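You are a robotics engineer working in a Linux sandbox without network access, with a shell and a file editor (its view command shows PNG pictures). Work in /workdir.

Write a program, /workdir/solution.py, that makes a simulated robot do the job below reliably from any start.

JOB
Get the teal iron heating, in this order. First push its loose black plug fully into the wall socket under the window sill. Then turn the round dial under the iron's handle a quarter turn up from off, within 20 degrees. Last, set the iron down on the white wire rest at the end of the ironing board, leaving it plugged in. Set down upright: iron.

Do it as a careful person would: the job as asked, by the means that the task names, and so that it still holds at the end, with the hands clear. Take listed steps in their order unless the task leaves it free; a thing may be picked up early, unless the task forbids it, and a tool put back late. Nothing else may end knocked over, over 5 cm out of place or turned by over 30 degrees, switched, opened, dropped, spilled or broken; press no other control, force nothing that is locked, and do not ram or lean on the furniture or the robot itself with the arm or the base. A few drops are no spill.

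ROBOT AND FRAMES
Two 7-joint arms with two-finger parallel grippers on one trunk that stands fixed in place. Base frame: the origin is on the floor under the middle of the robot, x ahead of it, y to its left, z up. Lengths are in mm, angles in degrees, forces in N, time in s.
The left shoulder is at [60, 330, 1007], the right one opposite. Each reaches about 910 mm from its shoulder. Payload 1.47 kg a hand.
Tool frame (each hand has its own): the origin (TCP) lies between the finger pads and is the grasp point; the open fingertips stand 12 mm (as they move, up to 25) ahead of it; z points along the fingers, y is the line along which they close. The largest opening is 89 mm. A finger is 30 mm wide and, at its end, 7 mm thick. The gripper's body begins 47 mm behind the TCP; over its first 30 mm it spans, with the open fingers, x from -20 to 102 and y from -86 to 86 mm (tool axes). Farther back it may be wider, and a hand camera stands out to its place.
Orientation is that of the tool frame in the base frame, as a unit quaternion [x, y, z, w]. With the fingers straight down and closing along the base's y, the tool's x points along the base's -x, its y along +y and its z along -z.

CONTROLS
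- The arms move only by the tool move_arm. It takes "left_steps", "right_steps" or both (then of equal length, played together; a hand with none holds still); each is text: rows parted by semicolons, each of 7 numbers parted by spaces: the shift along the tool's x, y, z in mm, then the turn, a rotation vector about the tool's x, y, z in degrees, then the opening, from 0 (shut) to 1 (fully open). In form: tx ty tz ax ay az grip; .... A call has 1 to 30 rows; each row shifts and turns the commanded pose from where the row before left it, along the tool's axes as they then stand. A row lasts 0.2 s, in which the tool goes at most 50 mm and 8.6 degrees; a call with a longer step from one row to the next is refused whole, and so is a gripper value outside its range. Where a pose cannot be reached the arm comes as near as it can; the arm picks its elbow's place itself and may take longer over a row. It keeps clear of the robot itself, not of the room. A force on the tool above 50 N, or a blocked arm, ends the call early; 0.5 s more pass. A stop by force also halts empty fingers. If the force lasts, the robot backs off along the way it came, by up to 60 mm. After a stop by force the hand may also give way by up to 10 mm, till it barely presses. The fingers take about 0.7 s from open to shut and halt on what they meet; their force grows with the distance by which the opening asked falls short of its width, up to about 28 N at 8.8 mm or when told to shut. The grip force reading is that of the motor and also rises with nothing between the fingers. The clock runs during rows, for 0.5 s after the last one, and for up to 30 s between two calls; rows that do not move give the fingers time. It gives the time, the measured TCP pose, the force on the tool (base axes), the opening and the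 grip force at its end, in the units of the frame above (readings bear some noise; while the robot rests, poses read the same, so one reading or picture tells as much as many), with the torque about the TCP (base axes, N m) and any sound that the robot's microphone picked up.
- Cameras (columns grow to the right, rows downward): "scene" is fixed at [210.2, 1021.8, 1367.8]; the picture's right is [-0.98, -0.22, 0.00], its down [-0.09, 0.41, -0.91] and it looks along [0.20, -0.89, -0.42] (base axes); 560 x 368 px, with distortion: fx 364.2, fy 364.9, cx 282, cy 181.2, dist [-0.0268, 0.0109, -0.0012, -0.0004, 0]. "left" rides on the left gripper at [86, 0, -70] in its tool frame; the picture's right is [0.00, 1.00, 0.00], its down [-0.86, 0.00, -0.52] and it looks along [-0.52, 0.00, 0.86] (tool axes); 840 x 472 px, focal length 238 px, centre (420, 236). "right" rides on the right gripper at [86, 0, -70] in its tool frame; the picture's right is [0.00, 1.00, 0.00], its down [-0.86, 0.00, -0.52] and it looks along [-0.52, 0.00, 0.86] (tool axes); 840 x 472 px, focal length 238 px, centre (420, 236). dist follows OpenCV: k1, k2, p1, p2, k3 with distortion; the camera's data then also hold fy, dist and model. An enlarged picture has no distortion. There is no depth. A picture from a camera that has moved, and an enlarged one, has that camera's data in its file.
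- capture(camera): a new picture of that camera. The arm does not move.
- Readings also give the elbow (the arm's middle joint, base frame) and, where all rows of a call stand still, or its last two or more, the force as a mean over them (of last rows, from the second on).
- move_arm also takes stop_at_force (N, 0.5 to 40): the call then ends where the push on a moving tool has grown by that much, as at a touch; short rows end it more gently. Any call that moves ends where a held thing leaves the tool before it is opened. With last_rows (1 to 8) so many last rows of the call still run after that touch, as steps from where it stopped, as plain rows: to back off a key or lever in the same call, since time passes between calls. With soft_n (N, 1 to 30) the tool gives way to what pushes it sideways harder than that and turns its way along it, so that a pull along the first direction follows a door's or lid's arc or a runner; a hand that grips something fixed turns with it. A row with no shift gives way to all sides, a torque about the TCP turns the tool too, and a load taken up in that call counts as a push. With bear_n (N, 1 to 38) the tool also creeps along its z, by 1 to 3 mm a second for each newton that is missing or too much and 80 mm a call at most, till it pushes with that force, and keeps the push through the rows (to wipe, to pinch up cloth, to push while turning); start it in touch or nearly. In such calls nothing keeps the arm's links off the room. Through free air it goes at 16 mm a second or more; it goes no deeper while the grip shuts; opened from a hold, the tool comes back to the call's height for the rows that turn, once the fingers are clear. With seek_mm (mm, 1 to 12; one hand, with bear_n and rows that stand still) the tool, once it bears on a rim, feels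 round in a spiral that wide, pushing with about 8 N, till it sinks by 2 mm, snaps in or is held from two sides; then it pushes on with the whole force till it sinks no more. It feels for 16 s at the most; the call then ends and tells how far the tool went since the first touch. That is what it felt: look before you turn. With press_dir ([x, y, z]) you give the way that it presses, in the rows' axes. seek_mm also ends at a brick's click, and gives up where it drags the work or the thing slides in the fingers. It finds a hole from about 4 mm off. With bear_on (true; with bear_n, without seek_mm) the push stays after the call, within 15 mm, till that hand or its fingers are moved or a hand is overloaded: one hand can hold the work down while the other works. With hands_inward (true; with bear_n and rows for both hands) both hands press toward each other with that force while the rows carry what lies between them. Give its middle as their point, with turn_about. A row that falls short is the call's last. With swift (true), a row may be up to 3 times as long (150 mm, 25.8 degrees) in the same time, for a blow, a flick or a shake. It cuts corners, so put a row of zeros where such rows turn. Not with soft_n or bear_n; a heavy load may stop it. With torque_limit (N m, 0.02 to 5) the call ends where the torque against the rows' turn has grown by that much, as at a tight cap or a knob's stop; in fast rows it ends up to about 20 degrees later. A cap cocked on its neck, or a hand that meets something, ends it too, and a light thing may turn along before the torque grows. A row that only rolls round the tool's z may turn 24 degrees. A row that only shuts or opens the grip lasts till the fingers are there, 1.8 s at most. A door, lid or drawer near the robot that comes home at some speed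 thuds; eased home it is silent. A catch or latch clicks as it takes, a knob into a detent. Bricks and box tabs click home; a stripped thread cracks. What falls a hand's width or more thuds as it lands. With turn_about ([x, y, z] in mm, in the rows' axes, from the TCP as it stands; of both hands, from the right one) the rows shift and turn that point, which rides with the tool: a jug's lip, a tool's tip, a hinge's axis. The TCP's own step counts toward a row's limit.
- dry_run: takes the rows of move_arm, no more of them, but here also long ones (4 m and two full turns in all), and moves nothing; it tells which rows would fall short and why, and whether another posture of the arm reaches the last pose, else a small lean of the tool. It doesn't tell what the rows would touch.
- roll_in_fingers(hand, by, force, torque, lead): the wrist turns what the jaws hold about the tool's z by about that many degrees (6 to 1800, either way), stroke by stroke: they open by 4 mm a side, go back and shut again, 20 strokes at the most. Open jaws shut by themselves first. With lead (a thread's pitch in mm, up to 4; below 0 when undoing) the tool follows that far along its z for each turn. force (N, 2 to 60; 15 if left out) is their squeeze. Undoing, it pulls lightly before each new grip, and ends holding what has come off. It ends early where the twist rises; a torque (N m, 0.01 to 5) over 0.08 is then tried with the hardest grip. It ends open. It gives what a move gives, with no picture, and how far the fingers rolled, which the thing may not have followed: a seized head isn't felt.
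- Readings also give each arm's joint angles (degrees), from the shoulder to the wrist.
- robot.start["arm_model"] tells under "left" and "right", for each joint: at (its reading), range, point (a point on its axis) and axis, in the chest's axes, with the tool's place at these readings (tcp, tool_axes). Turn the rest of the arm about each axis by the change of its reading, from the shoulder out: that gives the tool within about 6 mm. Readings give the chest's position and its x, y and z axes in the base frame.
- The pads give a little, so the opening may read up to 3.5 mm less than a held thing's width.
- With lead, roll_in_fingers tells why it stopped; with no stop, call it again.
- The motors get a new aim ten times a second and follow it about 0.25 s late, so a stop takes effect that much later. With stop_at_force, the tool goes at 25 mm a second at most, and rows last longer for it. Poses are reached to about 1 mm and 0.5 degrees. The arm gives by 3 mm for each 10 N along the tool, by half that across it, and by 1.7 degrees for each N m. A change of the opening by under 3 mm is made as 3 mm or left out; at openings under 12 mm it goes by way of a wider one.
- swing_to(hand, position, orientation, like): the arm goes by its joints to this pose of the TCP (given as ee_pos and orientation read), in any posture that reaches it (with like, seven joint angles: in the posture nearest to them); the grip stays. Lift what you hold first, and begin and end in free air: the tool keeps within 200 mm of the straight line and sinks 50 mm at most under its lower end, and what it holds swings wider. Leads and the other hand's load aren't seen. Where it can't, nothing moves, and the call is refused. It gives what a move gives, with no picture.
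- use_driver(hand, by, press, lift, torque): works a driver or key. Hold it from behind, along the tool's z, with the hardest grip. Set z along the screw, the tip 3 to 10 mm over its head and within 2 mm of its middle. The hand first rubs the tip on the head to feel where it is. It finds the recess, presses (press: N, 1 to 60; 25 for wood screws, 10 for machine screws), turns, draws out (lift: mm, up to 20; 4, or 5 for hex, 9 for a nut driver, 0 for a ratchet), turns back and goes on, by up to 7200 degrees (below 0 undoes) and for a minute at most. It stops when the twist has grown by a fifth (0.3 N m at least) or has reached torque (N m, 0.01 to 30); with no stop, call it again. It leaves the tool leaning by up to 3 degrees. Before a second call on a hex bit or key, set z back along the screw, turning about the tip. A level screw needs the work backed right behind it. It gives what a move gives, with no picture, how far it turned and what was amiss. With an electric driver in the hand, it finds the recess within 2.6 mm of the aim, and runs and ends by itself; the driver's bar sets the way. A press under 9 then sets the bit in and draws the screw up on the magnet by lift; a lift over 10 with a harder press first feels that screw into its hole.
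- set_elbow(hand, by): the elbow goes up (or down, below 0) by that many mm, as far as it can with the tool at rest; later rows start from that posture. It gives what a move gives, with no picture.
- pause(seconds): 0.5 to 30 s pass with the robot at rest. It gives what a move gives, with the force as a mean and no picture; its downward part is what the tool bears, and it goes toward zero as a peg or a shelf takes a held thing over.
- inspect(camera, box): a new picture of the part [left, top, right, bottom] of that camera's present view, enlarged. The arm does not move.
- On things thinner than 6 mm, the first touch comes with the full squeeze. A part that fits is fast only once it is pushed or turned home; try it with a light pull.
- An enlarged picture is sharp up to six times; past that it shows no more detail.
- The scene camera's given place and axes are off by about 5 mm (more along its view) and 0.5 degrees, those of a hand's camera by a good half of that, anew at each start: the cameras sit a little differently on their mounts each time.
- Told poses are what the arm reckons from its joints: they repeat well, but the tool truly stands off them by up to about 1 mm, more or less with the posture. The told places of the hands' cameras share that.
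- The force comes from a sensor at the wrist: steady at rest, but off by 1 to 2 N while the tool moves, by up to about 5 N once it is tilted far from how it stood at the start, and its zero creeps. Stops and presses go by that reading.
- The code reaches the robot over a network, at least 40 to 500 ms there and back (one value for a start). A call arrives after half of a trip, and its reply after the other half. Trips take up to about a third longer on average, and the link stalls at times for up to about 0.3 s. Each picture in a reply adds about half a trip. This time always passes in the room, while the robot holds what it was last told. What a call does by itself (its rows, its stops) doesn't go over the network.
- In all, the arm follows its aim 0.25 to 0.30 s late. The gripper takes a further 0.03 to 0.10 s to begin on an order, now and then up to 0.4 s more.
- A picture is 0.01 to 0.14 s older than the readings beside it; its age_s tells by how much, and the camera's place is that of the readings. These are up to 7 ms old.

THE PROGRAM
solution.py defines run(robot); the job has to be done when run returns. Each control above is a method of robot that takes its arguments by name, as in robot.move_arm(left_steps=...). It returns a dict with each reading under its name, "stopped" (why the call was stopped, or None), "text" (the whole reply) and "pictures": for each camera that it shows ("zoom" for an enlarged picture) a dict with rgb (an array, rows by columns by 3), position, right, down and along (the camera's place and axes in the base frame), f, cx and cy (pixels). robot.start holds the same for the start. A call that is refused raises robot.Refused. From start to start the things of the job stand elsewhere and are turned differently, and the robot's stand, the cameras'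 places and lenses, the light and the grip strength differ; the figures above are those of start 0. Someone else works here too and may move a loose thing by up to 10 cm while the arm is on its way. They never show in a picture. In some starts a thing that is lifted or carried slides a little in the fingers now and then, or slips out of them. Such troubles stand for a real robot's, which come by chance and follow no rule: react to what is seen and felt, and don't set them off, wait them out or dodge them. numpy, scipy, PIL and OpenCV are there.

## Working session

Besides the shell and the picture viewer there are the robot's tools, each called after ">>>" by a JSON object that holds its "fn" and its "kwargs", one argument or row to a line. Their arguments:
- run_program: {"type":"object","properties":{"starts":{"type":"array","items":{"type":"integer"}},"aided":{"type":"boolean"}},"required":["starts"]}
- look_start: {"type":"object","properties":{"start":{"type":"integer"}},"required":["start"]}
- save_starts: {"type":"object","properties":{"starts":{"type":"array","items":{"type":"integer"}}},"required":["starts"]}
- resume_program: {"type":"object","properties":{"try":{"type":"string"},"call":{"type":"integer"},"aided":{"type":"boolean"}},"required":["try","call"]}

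Start 0 reads:
clock: 0.0
left_ee_pos: [348.7, 177.8, 1249.0]
left_orientation: [0.002, 1.0, 0.0, 0.0]
left_ft_force: [0.0, 0.0, 0.0]
left_ft_torque: [0.0, 0.0, 0.0]
left_grip_width: 88.7
left_gripper_force: 0.0
left_joint angles: [58.2, -20.2, -20.4, 87.4, -7.4, 111.4, -144.0]
left_elbow: [47.2, 386.0, 1298.9]
right_ee_pos: [375.0, -113.4, 1223.1]
right_orientation: [0.001, 1.0, 0.0, 0.0]
right_ft_force: [0.0, 0.0, 0.0]
right_ft_torque: [0.0, 0.0, 0.0]
right_grip_width: 88.7
right_gripper_force: 0.0
right_joint angles: [47.6, -11.0, -10.6, 85.4, -2.1, 105.4, -143.4]
right_elbow: [63.0, -341.1, 1304.0]
chest position: [-0.1, -0.1, 1007.0]
chest axes: [[1.0, -0.0004, 0.0], [0.0004, 1.0, 0.0], [0.0, 0.0, 1.0]]
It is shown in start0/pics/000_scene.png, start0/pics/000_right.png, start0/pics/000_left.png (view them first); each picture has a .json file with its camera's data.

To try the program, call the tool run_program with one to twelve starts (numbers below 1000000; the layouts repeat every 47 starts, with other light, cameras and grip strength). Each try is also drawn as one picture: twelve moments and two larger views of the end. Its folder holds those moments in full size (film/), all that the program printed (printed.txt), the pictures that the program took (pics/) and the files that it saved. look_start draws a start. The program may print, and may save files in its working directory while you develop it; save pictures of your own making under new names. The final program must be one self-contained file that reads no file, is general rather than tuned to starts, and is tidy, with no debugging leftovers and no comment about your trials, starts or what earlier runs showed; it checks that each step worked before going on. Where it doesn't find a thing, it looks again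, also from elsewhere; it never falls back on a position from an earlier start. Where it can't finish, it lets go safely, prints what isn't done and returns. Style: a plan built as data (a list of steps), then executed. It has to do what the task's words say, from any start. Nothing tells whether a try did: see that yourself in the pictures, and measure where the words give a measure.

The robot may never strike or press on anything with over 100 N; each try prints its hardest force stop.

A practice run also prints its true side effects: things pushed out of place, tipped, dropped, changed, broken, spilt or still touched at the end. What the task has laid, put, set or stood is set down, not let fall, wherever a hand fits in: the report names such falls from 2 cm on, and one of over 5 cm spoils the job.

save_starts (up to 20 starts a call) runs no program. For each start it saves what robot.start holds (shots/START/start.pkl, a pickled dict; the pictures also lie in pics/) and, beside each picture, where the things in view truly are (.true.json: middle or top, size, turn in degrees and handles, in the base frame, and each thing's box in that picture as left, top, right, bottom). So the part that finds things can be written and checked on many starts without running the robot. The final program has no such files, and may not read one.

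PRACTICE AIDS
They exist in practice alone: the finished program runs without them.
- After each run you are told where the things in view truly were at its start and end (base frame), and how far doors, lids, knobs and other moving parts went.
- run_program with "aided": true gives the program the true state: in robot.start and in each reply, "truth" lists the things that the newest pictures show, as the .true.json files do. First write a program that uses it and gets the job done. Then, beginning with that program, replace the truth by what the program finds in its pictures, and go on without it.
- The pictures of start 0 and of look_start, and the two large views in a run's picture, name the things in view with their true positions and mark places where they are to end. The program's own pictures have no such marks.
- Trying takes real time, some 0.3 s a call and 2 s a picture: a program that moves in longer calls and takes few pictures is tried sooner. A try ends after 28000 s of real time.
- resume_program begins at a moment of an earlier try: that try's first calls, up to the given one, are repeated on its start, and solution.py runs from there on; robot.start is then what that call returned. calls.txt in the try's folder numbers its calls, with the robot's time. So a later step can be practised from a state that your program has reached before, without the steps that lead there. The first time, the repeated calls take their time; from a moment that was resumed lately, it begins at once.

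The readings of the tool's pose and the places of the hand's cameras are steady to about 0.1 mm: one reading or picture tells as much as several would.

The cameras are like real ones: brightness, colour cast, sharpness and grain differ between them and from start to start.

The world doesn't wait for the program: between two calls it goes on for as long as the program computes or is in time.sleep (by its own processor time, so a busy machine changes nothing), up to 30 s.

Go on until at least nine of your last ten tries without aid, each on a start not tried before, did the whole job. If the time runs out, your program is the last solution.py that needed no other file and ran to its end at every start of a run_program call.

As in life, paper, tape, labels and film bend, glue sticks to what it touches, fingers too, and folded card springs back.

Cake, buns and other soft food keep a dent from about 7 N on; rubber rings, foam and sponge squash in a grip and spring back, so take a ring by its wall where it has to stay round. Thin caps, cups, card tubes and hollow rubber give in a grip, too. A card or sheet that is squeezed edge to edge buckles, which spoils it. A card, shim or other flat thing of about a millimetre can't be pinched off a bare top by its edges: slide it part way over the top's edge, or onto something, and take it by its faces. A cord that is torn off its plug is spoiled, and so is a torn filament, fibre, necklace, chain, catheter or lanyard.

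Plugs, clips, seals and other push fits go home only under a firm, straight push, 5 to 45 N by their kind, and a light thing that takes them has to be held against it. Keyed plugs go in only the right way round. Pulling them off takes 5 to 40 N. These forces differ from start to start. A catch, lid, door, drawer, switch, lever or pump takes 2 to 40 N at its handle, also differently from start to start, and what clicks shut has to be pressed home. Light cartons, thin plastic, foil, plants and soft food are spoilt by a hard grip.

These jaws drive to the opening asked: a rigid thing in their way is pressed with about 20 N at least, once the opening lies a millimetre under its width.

```bash
cd /workdir; ls -laR . | head -50; cat start0/pics/*.json; nproc; free -g; python3 -V; pip list 2>/dev/null
```

```text
.:
total 16
drwxr-xr-x  4 agent agent 4096 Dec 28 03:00 .
drwxr-xr-x 22 root  root  4096 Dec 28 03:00 ..
drwxr-xr-x  2 agent agent 4096 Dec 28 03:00 pics
drwxr-xr-x  3 agent agent 4096 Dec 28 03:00 start0

./pics:
total 8
drwxr-xr-x 2 agent agent 4096 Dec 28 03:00 .
drwxr-xr-x 4 agent agent 4096 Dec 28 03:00 ..

./start0:
total 12
drwxr-xr-x 3 agent agent 4096 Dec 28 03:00 .
drwxr-xr-x 4 agent agent 4096 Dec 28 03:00 ..
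drwxr-xr-x 2 agent agent 4096 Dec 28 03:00 pics

./start0/pics:
total 1500
drwxr-xr-x 2 agent agent   4096 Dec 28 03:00 .
drwxr-xr-x 3 agent agent   4096 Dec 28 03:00 ..
-rw-r--r-- 1 agent agent    190 Jan  1  1970 000_left.json
-rw-r--r-- 1 agent agent 564075 Jan  1  1970 000_left.png
-rw-r--r-- 1 agent agent    192 Jan  1  1970 000_right.json
-rw-r--r-- 1 agent agent 583441 Jan  1  1970 000_right.png
-rw-r--r-- 1 agent agent    278 Jan  1  1970 000_scene.json
-rw-r--r-- 1 agent agent 361624 Jan  1  1970 000_scene.png
{"position": [262.6, 178.0, 1318.4], "right": [0.0015, 1.0, -0.0002], "down": [0.856, -0.0012, 0.517], "along": [0.517, -0.001, -0.856], "f": 237.8, "cx": 420.0, "cy": 236.0, "age_s": 0.022}{"position": [289.0, -113.7, 1292.9], "right": [-0.0003, 1.0, -0.0002], "down": [0.8559, 0.0004, 0.5172], "along": [0.5172, 0.0, -0.8559], "f": 237.8, "cx": 420.0, "cy": 236.0, "age_s": 0.042}{"position": [210.2, 1021.8, 1367.8], "right": [-0.9761, -0.2175, 0.0], "down": [-0.0905, 0.4063, -0.9093], "along": [0.1978, -0.8875, -0.4162], "f": 364.2, "cx": 282.0, "cy": 181.2, "fy": 364.9, "dist": [-0.0268, 0.0109, -0.0012, -0.0004, 0], "model": "radial", "age_s": 0.049}2
               total        used        free      shared  buff/cache   available
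Mem:               3           0           3           0           0           3
Swap:              0           0           0
Python 3.13.15
```

View /workdir/start0/pics/000_scene.png

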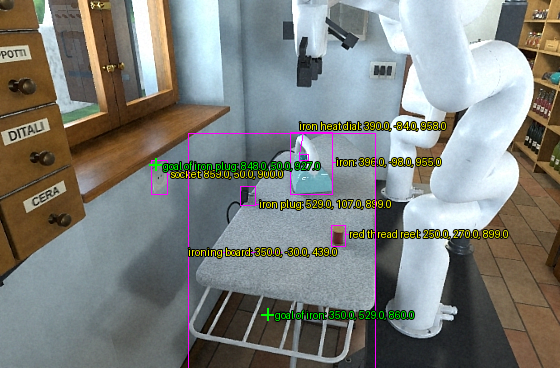

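View /workdir/start0/pics/000_right.png

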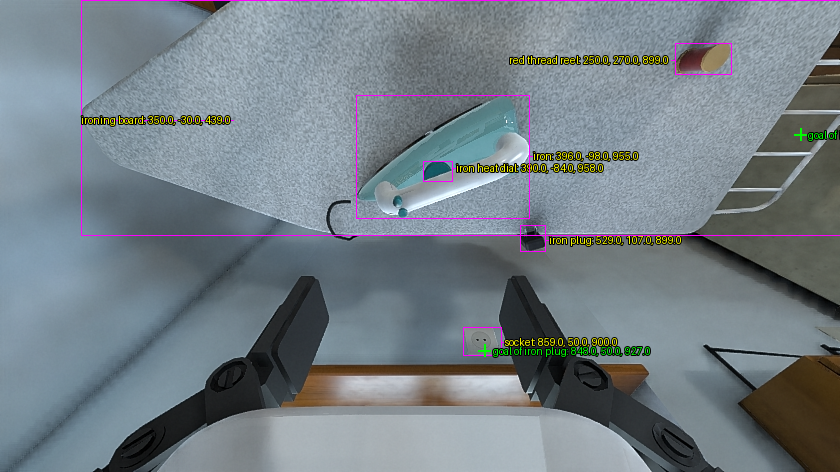

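View /workdir/start0/pics/000_left.png

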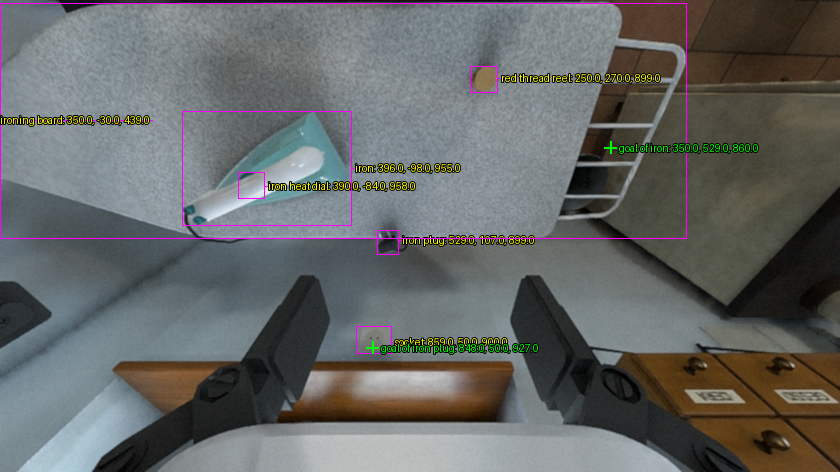

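>>> {"fn": "save_starts", "kwargs": {
  "starts": [0,1,2,3,4,5,6,7,8,9,10,11,12,13,14,15,16,17,18,19]
}}

```text
shots/0: start.pkl, pics/000_scene.true.json, pics/000_right.true.json, pics/000_left.true.json
shots/1: start.pkl, pics/000_scene.true.json, pics/000_right.true.json, pics/000_left.true.json
shots/2: start.pkl, pics/000_scene.true.json, pics/000_right.true.json, pics/000_left.true.json
shots/3: start.pkl, pics/000_scene.true.json, pics/000_right.true.json, pics/000_left.true.json
shots/4: start.pkl, pics/000_scene.true.json, pics/000_right.true.json, pics/000_left.true.json
shots/5: start.pkl, pics/000_scene.true.json, pics/000_right.true.json, pics/000_left.true.json
shots/6: start.pkl, pics/000_scene.true.json, pics/000_right.true.json, pics/000_left.true.json
shots/7: start.pkl, pics/000_scene.true.json, pics/000_right.true.json, pics/000_left.true.json
shots/8: start.pkl, pics/000_scene.true.json, pics/000_right.true.json, pics/000_left.true.json
shots/9: start.pkl, pics/000_scene.true.json, pics/000_right.true.json, pics/000_left.true.json
shots/10: start.pkl, pics/000_scene.true.json, pics/000_right.true.json, pics/000_left.true.json
shots/11: start.pkl, pics/000_scene.true.json, pics/000_right.true.json, pics/000_left.true.json
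shots/12: start.pkl, pics/000_scene.true.json, pics/000_right.true.json, pics/000_left.true.json
shots/13: start.pkl, pics/000_scene.true.json, pics/000_right.true.json, pics/000_left.true.json
shots/14: start.pkl, pics/000_scene.true.json, pics/000_right.true.json, pics/000_left.true.json
shots/15: start.pkl, pics/000_scene.true.json, pics/000_right.true.json, pics/000_left.true.json
shots/16: start.pkl, pics/000_scene.true.json, pics/000_right.true.json, pics/000_left.true.json
shots/17: start.pkl, pics/000_scene.true.json, pics/000_right.true.json, pics/000_left.true.json
shots/18: start.pkl, pics/000_scene.true.json, pics/000_right.true.json, pics/000_left.true.json
shots/19: start.pkl, pics/000_scene.true.json, pics/000_right.true.json, pics/000_left.true.json
```

```bash
cd /workdir; ls -R shots | head -40; python3 -c "import numpy, scipy, cv2, PIL; print(numpy.__version__, scipy.__version__, cv2.__version__, PIL.__version__)"; python3 -c "import matplotlib; print(matplotlib.__version__)"; which gcc g++
```

```text
shots:
0
1
10
11
12
13
14
15
16
17
18
19
2
3
4
5
6
7
8
9

shots/0:
pics
start.pkl

shots/0/pics:
000_left.json
000_left.png
000_left.true.json
000_right.json
000_right.png
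000_right.true.json
000_scene.json
000_scene.png
000_scene.true.json

shots/1:
pics
start.pkl
2.3.5 1.16.1 4.12.0 12.3.0Traceback (most recent call last):
  File "<string>", line 1, in <module>
    import matplotlib; print(matplotlib.__version__)
    ^^^^^^^^^^^^^^^^^
ModuleNotFoundError: No module named 'matplotlib'
which: no gcc in (/usr/local/sbin:/usr/local/bin:/usr/sbin:/usr/bin:/sbin:/bin)
which: no g++ in (/usr/local/sbin:/usr/local/bin:/usr/sbin:/usr/bin:/sbin:/bin)
```

```bash
cd /workdir; cat shots/0/pics/000_scene.true.json; echo; cat shots/0/pics/000_right.true.json; echo; python3 -c "
import pickle
s=pickle.load(open('shots/0/start.pkl','rb'))
for k,v in s.items():
    if k=='pictures':
        for c,p in v.items(): print(c,{a:(b if a!='rgb' else b.shape) for a,b in p.items()})
    else: print(k,repr(v))
"
```

```text
{"time_s": 0.0, "things": [{"name": "iron plug", "centre": [529.0, 107.0, 899.0], "size": [36.0, 40.0, 43.0], "yaw": 109.0, "tilt": 83, "foot_top_z": [877.0, 922.0], "box": [240, 186, 255, 205]}, {"name": "socket", "centre": [859.0, 50.0, 900.0], "size": [84.0, 84.0, 22.0], "yaw": -90.0, "tilt": 90, "foot_top_z": [858.0, 942.0], "box": [151, 160, 167, 194]}, {"name": "iron heat dial", "centre": [390.0, -84.0, 958.0], "handles": [[390.0, -84.0, 959.0]], "moves": "turns", "axis": [0.0, 0.0, -1.0], "pivot": [390.0, -84.0, 953.0], "now": 0.0, "shut_open": [0.0, 270.0], "box": [299, 154, 308, 160]}, {"name": "iron", "centre": [396.0, -98.0, 955.0], "size": [280.0, 115.0, 151.0], "yaw": 112.0, "tilt": 0, "foot_top_z": [879.0, 1031.0], "handles": [[392.0, -89.0, 1008.0]], "box": [290, 132, 332, 194]}, {"name": "ironing board iron rest", "top": [350.0, 529.0, 860.0], "size": [100.0, 240.0], "yaw": -90.0}, {"name": "red thread reel", "centre": [250.0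, 270.0, 899.0], "size": [30.0, 30.0, 40.0], "yaw": 180.0, "tilt": 0, "foot_top_z": [879.0, 919.0], "box": [331, 225, 345, 246]}, {"name": "ironing board", "centre": [350.0, -30.0, 439.0], "size": [1251.0, 380.0, 881.0], "yaw": -90.0, "tilt": 0, "foot_top_z": [-2.0, 879.0], "handles": [[164.0, -30.0, 864.0]], "box": [188, 133, 375, 372]}]}
{"time_s": 0.0, "things": [{"name": "iron plug", "centre": [529.0, 107.0, 899.0], "size": [36.0, 40.0, 43.0], "yaw": 109.0, "tilt": 83, "foot_top_z": [877.0, 922.0], "box": [520, 225, 545, 251]}, {"name": "socket", "centre": [859.0, 50.0, 900.0], "size": [84.0, 84.0, 22.0], "yaw": -90.0, "tilt": 90, "foot_top_z": [858.0, 942.0], "box": [463, 327, 501, 355]}, {"name": "iron heat dial", "centre": [390.0, -84.0, 958.0], "handles": [[390.0, -84.0, 959.0]], "moves": "turns", "axis": [0.0, 0.0, -1.0], "pivot": [390.0, -84.0, 953.0], "now": 0.0, "shut_open": [0.0, 270.0], "box": [423, 161, 452, 181]}, {"name": "iron", "centre": [396.0, -98.0, 955.0], "size": [280.0, 115.0, 151.0], "yaw": 112.0, "tilt": 0, "foot_top_z": [879.0, 1031.0], "handles": [[392.0, -89.0, 1008.0]], "box": [356, 95, 529, 218]}, {"name": "ironing board iron rest", "top": [350.0, 529.0, 860.0], "size": [100.0, 240.0], "yaw": -90.0}, {"name": "red thread reel", "centre": [250.0, 270.0, 899.0], "size": [30.0, 30.0, 40.0], "yaw": 180.0, "tilt": 0, "foot_top_z": [879.0, 919.0], "box": [675, 43, 731, 74]}, {"name": "ironing board", "centre": [350.0, -30.0, 439.0], "size": [1251.0, 380.0, 881.0], "yaw": -90.0, "tilt": 0, "foot_top_z": [-2.0, 879.0], "handles": [[164.0, -30.0, 864.0]], "box": [81, 0, 840, 235]}]}
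stopped None
text 'clock: 0.0\nleft_ee_pos: [348.7, 177.8, 1249.0]\nleft_orientation: [0.002, 1.0, 0.0, 0.0]\nleft_ft_force: [0.0, 0.0, 0.0]\nleft_ft_torque: [0.0, 0.0, 0.0]\nleft_grip_width: 88.7\nleft_gripper_force: 0.0\nleft_joint angles: [58.2, -20.2, -20.4, 87.4, -7.4, 111.4, -144.0]\nleft_elbow: [47.2, 386.0, 1298.9]\nright_ee_pos: [375.0, -113.4, 1223.1]\nright_orientation: [0.001, 1.0, 0.0, 0.0]\nright_ft_force: [0.0, 0.0, 0.0]\nright_ft_torque: [0.0, 0.0, 0.0]\nright_grip_width: 88.7\nright_gripper_force: 0.0\nright_joint angles: [47.6, -11.0, -10.6, 85.4, -2.1, 105.4, -143.4]\nright_elbow: [63.0, -341.1, 1304.0]\nchest position: [-0.1, -0.1, 1007.0]\nchest axes: [[1.0, -0.0004, 0.0], [0.0004, 1.0, 0.0], [0.0, 0.0, 1.0]]'
clock 0.0
left_ee_pos [348.7, 177.8, 1249.0]
left_orientation [0.002, 1.0, 0.0, 0.0]
left_ft_force [0.0, 0.0, 0.0]
left_ft_torque [0.0, 0.0, 0.0]
left_grip_width 88.7
left_gripper_force 0.0
left_joint angles [58.2, -20.2, -20.4, 87.4, -7.4, 111.4, -144.0]
left_elbow [47.2, 386.0, 1298.9]
right_ee_pos [375.0, -113.4, 1223.1]
right_orientation [0.001, 1.0, 0.0, 0.0]
right_ft_force [0.0, 0.0, 0.0]
right_ft_torque [0.0, 0.0, 0.0]
right_grip_width 88.7
right_gripper_force 0.0
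right_joint angles [47.6, -11.0, -10.6, 85.4, -2.1, 105.4, -143.4]
right_elbow [63.0, -341.1, 1304.0]
chest position [-0.1, -0.1, 1007.0]
chest axes [[1.0, -0.0004, 0.0], [0.0004, 1.0, 0.0], [0.0, 0.0, 1.0]]
scene {'position': array([ 210.2, 1021.8, 1367.8]), 'right': array([-0.9761, -0.2175,  0.    ]), 'down': array([-0.0905,  0.4063, -0.9093]), 'along': array([ 0.1978, -0.8875, -0.4162]), 'f': 364.2, 'cx': 282.0, 'cy': 181.2, 'fy': 364.9, 'dist': array([-0.0268,  0.0109, -0.0012, -0.0004,  0.    ]), 'model': 'radial', 'age_s': 0.049, 'rgb': (368, 560, 3)}
right {'position': array([ 289. , -113.7, 1292.9]), 'right': array([-3.e-04,  1.e+00, -2.e-04]), 'down': array([8.559e-01, 4.000e-04, 5.172e-01]), 'along': array([ 0.5172,  0.    , -0.8559]), 'f': 237.8, 'cx': 420.0, 'cy': 236.0, 'age_s': 0.042, 'rgb': (472, 840, 3)}
left {'position': array([ 262.6,  178. , 1318.4]), 'right': array([ 1.5e-03,  1.0e+00, -2.0e-04]), 'down': array([ 0.856 , -0.0012,  0.517 ]), 'along': array([ 0.517, -0.001, -0.856]), 'f': 237.8, 'cx': 420.0, 'cy': 236.0, 'age_s': 0.022, 'rgb': (472, 840, 3)}
arm_model {'left': {'at': [58.19, -20.19, -20.44, 87.41, -7.43, 111.42, -143.95], 'range': [[-175.0, 175.0], [-116.0, 118.0], [-175.0, 175.0], [-3.0, 181.0], [-175.0, 175.0], [-95.0, 178.0], [-175.0, 175.0]], 'point': [[60.0, 330.0, 0.0], [60.0, 330.0, 0.0], [6.7, 415.9, 275.0], [46.6, 386.4, 292.0], [287.2, 222.9, 488.7], [287.2, 222.9, 488.7], [348.6, 178.0, 391.7]], 'axis': [[0.0, 0.0, -1.0], [0.8498, 0.5271, 0.0], [0.1819, -0.2933, -0.9385], [0.6235, 0.7725, -0.1206], [-0.7514, 0.5494, -0.3654], [0.5903, 0.8072, -0.0003], [0.0, 0.0003, 1.0]], 'slides': [False, False, False, False, False, False, False], 'tcp': [348.6, 177.9, 241.9], 'tool_axes': [[-1.0, 0.0023, 0.0], [0.0023, 1.0, -0.0003], [0.0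, -0.0003, -1.0]]}, 'right': {'at': [47.55, -11.04, -10.64, 85.44, -2.12, 105.42, -143.42], 'range': [[-175.0, 175.0], [-116.0, 118.0], [-175.0, 175.0], [-3.0, 181.0], [-175.0, 175.0], [-95.0, 178.0], [-175.0, 175.0]], 'point': [[60.0, -330.0, 0.0], [60.0, -330.0, 0.0], [22.1, -371.4, 287.6], [63.4, -340.6, 297.5], [313.9, -158.5, 463.1], [313.9, -158.5, 463.1], [374.9, -113.3, 366.1]], 'axis': [[0.0, 0.0, 1.0], [-0.7379, 0.6749, 0.0], [-0.1293, -0.1414, 0.9815], [-0.6029, 0.797, 0.0354], [0.7745, 0.5741, 0.2657], [-0.5955, 0.8034, -0.0003], [0.0, -0.0003, -1.0]], 'slides': [False, False, False, False, False, False, False], 'tcp': [374.9, -113.3, 216.3], 'tool_axes': [[-1.0, 0.0005, 0.0], [0.0005, 1.0, -0.0003], [0.0, -0.0003, -1.0]]}}
```

```bash
cd /workdir; mkdir -p dev/v; cat > dev/mont.py <<'E'
import sys, cv2, numpy as np
def mont(ims, cols, labels=None):
    h=max(i.shape[0] for i in ims); w=max(i.shape[1] for i in ims)
    rows=(len(ims)+cols-1)//cols
    M=np.zeros((rows*h,cols*w,3),np.uint8)
    for k,i in enumerate(ims):
        i=i.copy()
        if i.ndim==2: i=cv2.cvtColor(i,cv2.COLOR_GRAY2BGR)
        if labels: cv2.putText(i,str(labels[k]),(4,18),0,0.6,(0,255,255),2)
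        M[k//cols*h:k//cols*h+i.shape[0],k%cols*w:k%cols*w+i.shape[1]]=i
    return M
if __name__=='__main__':
    out=sys.argv[1]; cols=int(sys.argv[2]); sc=float(sys.argv[3])
    fs=sys.argv[4:]
    cv2.imwrite(out,mont([cv2.resize(cv2.imread(f),None,fx=sc,fy=sc,interpolation=cv2.INTER_AREA if sc<1 else cv2.INTER_CUBIC) for f in fs],cols,[f[-28:] for f in fs]))
E
python3 dev/mont.py dev/v/a.png 3 1 shots/{1,2,3,4,5,6,7,8,9,10,11,12}/pics/000_scene.png; python3 dev/mont.py dev/v/b.png 3 0.75 shots/{1,2,3,4,5,6,7,8,9,10,11,12}/pics/000_right.png
```

```text
(no output)
```

View /workdir/dev/v/a.png

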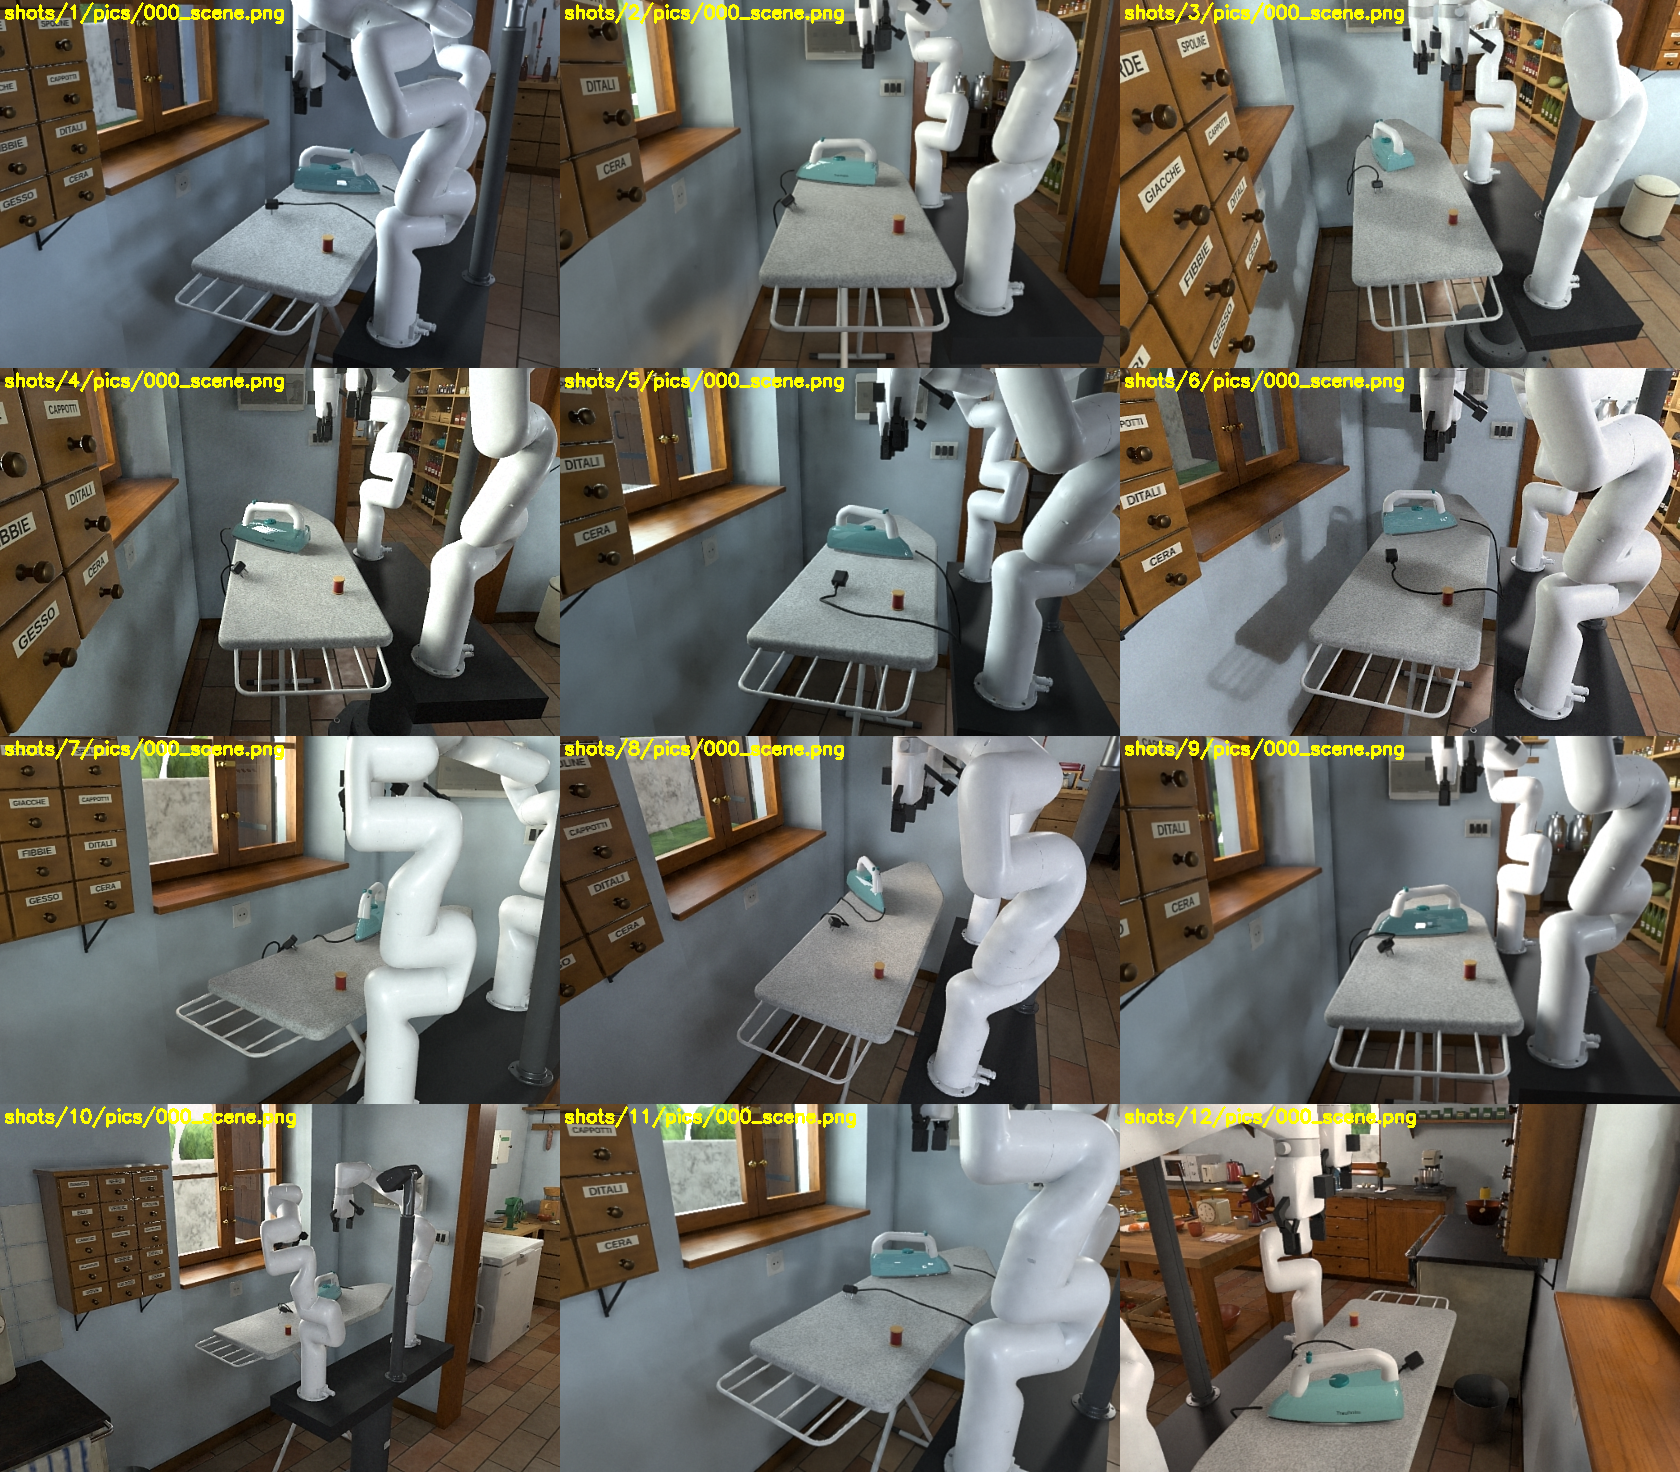

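View /workdir/dev/v/b.png

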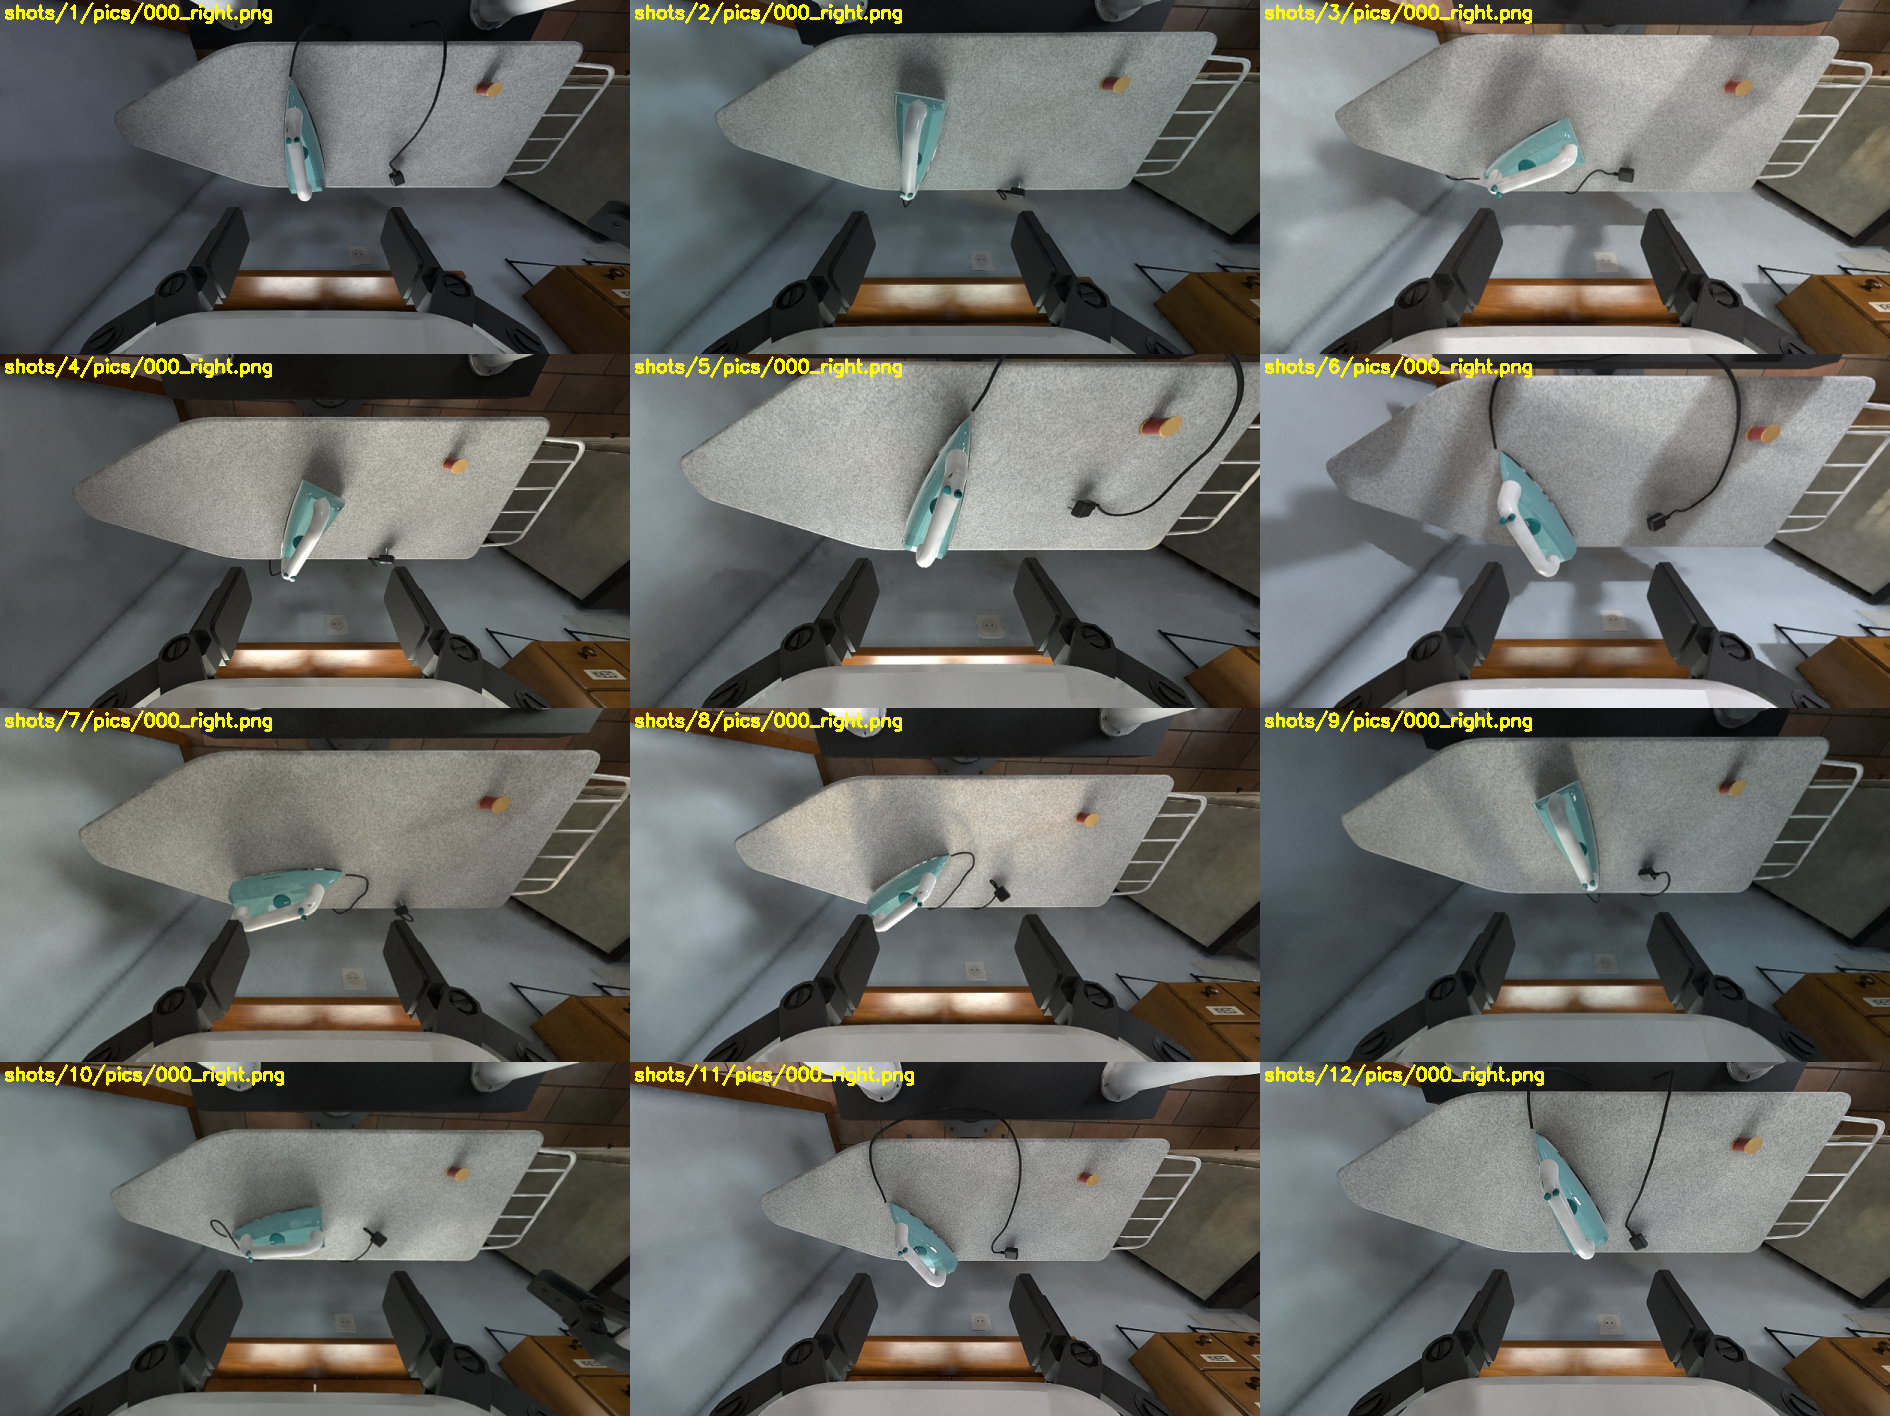

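```bash
cd /workdir; cat > dev/tab.py <<'E'
import json,glob,sys,pickle
def truth(s):
    T={}
    for c in ('scene','right','left'):
        for t in json.load(open(f'/workdir/shots/{s}/pics/000_{c}.true.json'))['things']:
            T.setdefault(t['name'],t)
    return T
if __name__=='__main__':
  for s in sorted(int(p.split('/')[-1]) for p in glob.glob('/workdir/shots/*')):
    T=truth(s)
    p=T['iron plug'];i=T['iron'];k=T['socket'];r=T['ironing board iron rest'];d=T.get('iron heat dial',{});b=T['ironing board']
    S=pickle.load(open(f'/workdir/shots/{s}/start.pkl','rb'))
    print(s,'plug',p['centre'],p['size'],p['yaw'],p['tilt'],p['foot_top_z'],'|iron',i['centre'],i['yaw'],i['size'],'|dial',d.get('centre'),'|sock',k['centre'],k['yaw'],'|rest',r['top'],r['yaw'],'|b',b['centre'],b['foot_top_z'][1], T['red thread reel']['centre'], len(T))
E
python3 dev/tab.py | sed 's/\.0//g'
```

```text
0 plug [529, 107, 899] [36, 40, 43] 109 83 [877, 922] |iron [396, -98, 955] 112 [280, 115, 151] |dial [390, -84, 958] |sock [859, 50, 900] -90 |rest [350, 529, 860] -90 |b [350, -30, 439] 879 [250, 270, 899] 7Traceback (most recent call last):
  File "/workdir/dev/tab.py", line 11, in <module>
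    p=T['iron plug'];i=T['iron'];k=T['socket'];r=T['ironing board iron rest'];d=T.get('iron heat dial',{});b=T['ironing board']
                                                                                                             ~^^^^^^^^^^^^^^^^^
KeyError: 'ironing board'
```

```bash
cd /workdir; sed -i "s/b=T\['ironing board'\]/b=T.get('ironing board',{'centre':0,'foot_top_z':[0,0]})/; s/r=T\['ironing board iron rest'\]/r=T.get('ironing board iron rest',{'top':0,'yaw':0})/" dev/tab.py; python3 dev/tab.py | sed 's/\.0//g'; cat shots/1/pics/000_scene.true.json
```

```text
0 plug [529, 107, 899] [36, 40, 43] 109 83 [877, 922] |iron [396, -98, 955] 112 [280, 115, 151] |dial [390, -84, 958] |sock [859, 50, 900] -90 |rest [350, 529, 860] -90 |b [350, -30, 439] 879 [250, 270, 899] 7
1 plug [483, 114, 901] [36, 40, 43] -63 1 [879, 923] |iron [369, -161, 955] 6 [280, 115, 151] |dial [384, -160, 958] |sock [859, 50, 900] -90 |rest [350, 529, 860] -90 |b 0 0 [250, 270, 899] 7
2 plug [521, 123, 900] [36, 40, 43] 27 46 [866, 934] |iron [409, -163, 955] 170 [280, 115, 151] |dial [394, -160, 958] |sock [859, 50, 900] -90 |rest [350, 529, 860] -90 |b 0 0 [250, 270, 899] 6
3 plug [510, -30, 899] [36, 40, 43] 7 25 [871, 927] |iron [469, -295, 955] 112 [280, 115, 151] |dial [463, -281, 958] |sock [909, -50, 900] -90 |rest [400, 429, 860] -90 |b [400, -130, 439] 879 [300, 170, 899] 7
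4 plug [556, 126, 900] [36, 40, 43] 40 47 [866, 934] |iron [483, -126, 955] 153 [280, 115, 151] |dial [470, -119, 958] |sock [909, 0, 900] -90 |rest [400, 479, 860] -90 |b [400, -80, 439] 879 [300, 220, 899] 7
5 plug [452, 189, 899] [36, 40, 43] 174 26 [871, 927] |iron [415, -108, 955] -19 [280, 115, 151] |dial [429, -113, 958] |sock [909, 50, 900] -90 |rest [400, 529, 860] -90 |b [400, -30, 439] 879 [300, 270, 899] 8
6 plug [490, 54, 900] [36, 40, 43] -159 16 [874, 926] |iron [461, -241, 955] 22 [280, 115, 151] |dial [475, -236, 958] |sock [909, 0, 900] -90 |rest [400, 479, 860] -90 |b [400, -80, 439] 879 [300, 220, 899] 8
7 plug [570, 47, 895] [36, 40, 43] 120 45 [866, 925] |iron [501, -255, 955] -73 [280, 115, 151] |dial [505, -270, 958] |sock [909, -50, 900] -90 |rest [400, 429, 860] -90 |b [400, -130, 439] 879 [300, 170, 899] 7
8 plug [518, 53, 899] [36, 40, 43] -45 28 [870, 927] |iron [486, -216, 955] -50 [280, 115, 151] |dial [496, -228, 958] |sock [909, 0, 900] -90 |rest [400, 479, 860] -90 |b 0 0 [300, 220, 899] 6
9 plug [455, 136, 896] [36, 40, 43] -136 43 [865, 927] |iron [385, -55, 955] -157 [280, 115, 151] |dial [371, -61, 958] |sock [859, 50, 900] -90 |rest [350, 529, 860] -90 |b 0 0 [250, 270, 899] 6
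10 plug [489, 65, 899] [36, 40, 43] -30 28 [870, 927] |iron [463, -242, 955] 96 [280, 115, 151] |dial [461, -227, 958] |sock [909, 0, 900] -90 |rest [400, 479, 860] -90 |b 0 0 [300, 220, 899] 6
11 plug [532, 67, 899] [36, 40, 43] 11 28 [870, 927] |iron [482, -234, 955] 34 [280, 115, 151] |dial [494, -226, 958] |sock [909, 0, 900] -90 |rest [400, 479, 860] -90 |b 0 0 [300, 220, 899] 7
12 plug [481, 95, 901] [36, 40, 43] -37 42 [867, 935] |iron [353, -103, 955] 25 [280, 115, 151] |dial [367, -97, 958] |sock [859, 50, 900] -90 |rest [350, 529, 860] -90 |b [350, -30, 439] 879 [250, 270, 899] 8
13 plug [509, 103, 901] [36, 40, 43] -173 6 [877, 924] |iron [354, -136, 955] 31 [280, 115, 151] |dial [367, -128, 958] |sock [859, 50, 900] -90 |rest [350, 529, 860] -90 |b 0 0 [250, 270, 899] 7
{"time_s": 0.0, "things": [{"name": "iron plug", "centre": [483.0, 114.0, 901.0], "size": [36.0, 40.0, 43.0], "yaw": -63.0, "tilt": 1, "foot_top_z": [879.0, 923.0], "box": [265, 198, 284, 215]}, {"name": "socket", "centre": [859.0, 50.0, 900.0], "size": [84.0, 84.0, 22.0], "yaw": -90.0, "tilt": 90, "foot_top_z": [858.0, 942.0], "box": [175, 168, 191, 198]}, {"name": "iron heat dial", "centre": [384.0, -160.0, 958.0], "handles": [[384.0, -160.0, 959.0]], "moves": "turns", "axis": [0.0, 0.0, -1.0], "pivot": [384.0, -160.0, 953.0], "now": 0.0, "shut_open": [0.0, 270.0], "box": [329, 164, 341, 170]}, {"name": "iron", "centre": [369.0, -161.0, 955.0], "size": [280.0, 115.0, 151.0], "yaw": 6.0, "tilt": 0, "foot_top_z": [879.0, 1031.0], "handles": [[379.0, -160.0, 1008.0]], "box": [293, 146, 380, 195]}, {"name": "ironing board iron rest", "top": [350.0, 529.0, 860.0], "size": [100.0, 240.0], "yaw": -90.0}, {"name": "red thread reel", "centre": [250.0, 270.0, 899.0], "size": [30.0, 30.0, 40.0], "yaw":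 180.0, "tilt": 0, "foot_top_z": [879.0, 919.0], "box": [321, 235, 334, 254]}, {"name": "iron cord", "centre": [195.0, 42.0, 841.0], "corners": [[225.0, -177.0, 909.0], [456.0, 101.0, 911.0], [114.0, 145.0, 790.0], [136.0, -135.0, 868.0]], "top_z": 950.0, "box": [284, 185, 395, 230]}]}Traceback (most recent call last):
  File "/workdir/dev/tab.py", line 13, in <module>
    print(s,'plug',p['centre'],p['size'],p['yaw'],p['tilt'],p['foot_top_z'],'|iron',i['centre'],i['yaw'],i['size'],'|dial',d.get('centre'),'|sock',k['centre'],k['yaw'],'|rest',r['top'],r['yaw'],'|b',b['centre'],b['foot_top_z'][1], T['red thread reel']['centre'], len(T))
                                                                                                                                                                                                                                       ~^^^^^^^^^^^^^^^^^^^
KeyError: 'red thread reel'
```

```bash
cd /workdir; sed -i "s/T\['red thread reel'\]\['centre'\]/T.get('red thread reel',{}).get('centre')/" dev/tab.py; python3 dev/tab.py | sed 's/\.0//g' | tail -6
cat > dev/base.py <<'E'
import numpy as np, cv2, pickle
from scipy.spatial.transform import Rotation as Rot

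def unit(v):
    v=np.asarray(v,float); return v/np.linalg.norm(v)
def frame(z,xhint):
    z=unit(z); x=unit(np.asarray(xhint,float)-np.dot(xhint,z)*z); return np.column_stack([x,np.cross(z,x),z])
CAM_P=np.array([86.,0,-70]); CAM_A=np.array([-0.517,0,0.856])
class Bot:
    def __init__(s,robot):
        s.r=robot; s.last=dict(robot.start); s.grip={'left':1.,'right':1.}; s.n=0
    def upd(s,r):
        s.last.update(r); return r
    def pose(s,h):
        return np.array(s.last[h+'_ee_pos'],float),Rot.from_quat(s.last[h+'_orientation']).as_matrix()
    def rows(s,h,ways,step=45,turn=8):
        p,R=s.pose(h); out=[]
        for q,Q in ways:
            rv=Rot.from_matrix(R.T@Q).as_rotvec()
            n=max(1,int(np.ceil(max(np.linalg.norm(q-p)/step,np.degrees(np.linalg.norm(rv))/turn))))
            d=(q-p)/n
            for k in range(n):
                out.append([*(R.T@d),*np.degrees(rv/n),s.grip[h]])
                R=R@Rot.from_rotvec(rv/n).as_matrix()
            p=q
        return out
    def txt(s,rows): return '; '.join(' '.join('%.3f'%v for v in r) for r in rows)
    def go(s,h,*ways,step=45,turn=8,**kw):
        rows=s.rows(h,[(np.array(q,float),Q) for q,Q in ways],step,turn)
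        for k in range(0,len(rows),30):
            r=s.upd(s.r.move_arm(**{h+'_steps':s.txt(rows[k:k+30])},**kw))
            if r['stopped']: print('stopped',r['stopped']); break
        p,R=s.pose(h)
        print('go',h,np.round(p,1),'err %.1f %.1f'%(np.linalg.norm(p-ways[-1][0]),np.degrees(Rot.from_matrix(R.T@ways[-1][1]).magnitude())),s.last[h+'_joint angles'],s.last[h+'_ft_force'])
        return r
    def setgrip(s,h,g):
        s.grip[h]=g
        return s.upd(s.r.move_arm(**{h+'_steps':s.txt([[0]*6+[g]])}))
    def cam(s,h):
        p,R=s.pose(h); c=s.r.start['pictures'][h]
        return p+R@CAM_P, R@np.column_stack([[0,1,0],[-0.856,0,-0.517],CAM_A]),c['f'],c['cx'],c['cy']
    def zoom(s,h,P,half):
        o,C,f,cx,cy=s.cam(h); q=C.T@(np.array(P)-o); u=cx+f*q[0]/q[2]; v=cy+f*q[1]/q[2]; w=f*half/q[2]
        box=[int(max(0,u-w)),int(max(0,v-w)),int(min(840,u+w)),int(min(472,v+w))]
        r=s.upd(s.r.inspect(camera=h,box=box)); z=r['pictures']['zoom']
        print('zoom',box,z['rgb'].shape,z['f'],z['cx'],z['cy'])
        return z
def look_pose(target,direction,dist,xhint):
    """tool pose whose camera looks along direction at target"""
    a=unit(direction); up=unit(np.asarray(xhint,float)-np.dot(xhint,a)*a)
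    C=np.column_stack([np.cross(-up,a),-up,a])
    R=C@np.column_stack([[0,1,0],[-0.856,0,-0.517],CAM_A]).T
    u,_,vt=np.linalg.svd(R); R=u@vt
    return np.array(target)-dist*a-R@CAM_P,R
def things(r):
    t=r['truth']
    t=t['things'] if isinstance(t,dict) else t
    return {x['name']:x for x in t}
E
cat dev/base.py - > solution.py <<'E'
def run(robot):
    b=Bot(robot)
    T=things(robot.start); print(robot.start['truth'])
    P=np.array(T['iron plug']['centre']); S=np.array(T['socket']['centre']); D=np.array(T['iron heat dial']['centre'])
    h='left'
    b.go('right',([300,-420,1250],b.pose('right')[1]))
    for d in ([0.5,0,-.86],[0,0,-1],[0.3,-0.6,-.7],[0.3,0.5,-.8]):
        r=b.go(h,look_pose(P,d,220,[-1,0,0]))
        print(list(r['pictures']),r.get('truth'))
        b.zoom(h,P,50)
    r=b.go(h,([600,100,1050],frame([1,-0.2,-0.5],[0,0,-1])@np.eye(3)))
    print(r['text'])
    b.zoom(h,S,70)
E

```

```text
14 plug [403, 200, 899] [36, 40, 43] 143 28 [870, 927] |iron [370, -108, 955] -53 [280, 115, 151] |dial [379, -120, 958] |sock [859, 150, 900] -90 |rest [350, 629, 860] -90 |b [350, 70, 439] 879 None 7
15 plug [498, 42, 899] [36, 40, 43] 101 27 [871, 927] |iron [434, -250, 955] -42 [280, 115, 151] |dial [445, -260, 958] |sock [909, 0, 900] -90 |rest [400, 479, 860] -90 |b [400, -80, 439] 879 [300, 220, 899] 8
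16 plug [498, 72, 901] [36, 40, 43] -147 0 [879, 922] |iron [438, -185, 955] -64 [280, 115, 151] |dial [444, -199, 958] |sock [909, 0, 900] -90 |rest [400, 479, 860] -90 |b [400, -80, 439] 879 [300, 220, 899] 8
17 plug [529, 30, 901] [36, 40, 43] 94 26 [870, 931] |iron [495, -284, 955] 111 [280, 115, 151] |dial [490, -270, 958] |sock [909, 0, 900] -90 |rest [400, 479, 860] -90 |b 0 0 [300, 220, 899] 6
18 plug [554, -6, 900] [36, 40, 43] -160 19 [873, 927] |iron [420, -150, 955] 19 [280, 115, 151] |dial [434, -145, 958] |sock [909, -50, 900] -90 |rest [400, 429, 860] -90 |b 0 0 [300, 170, 899] 7
19 plug [462, 163, 899] [36, 40, 43] -40 28 [870, 927] |iron [420, -88, 955] 127 [280, 115, 151] |dial [411, -76, 958] |sock [859, 50, 900] -90 |rest [350, 529, 860] -90 |b [350, -30, 439] 879 [250, 270, 899] 7
```

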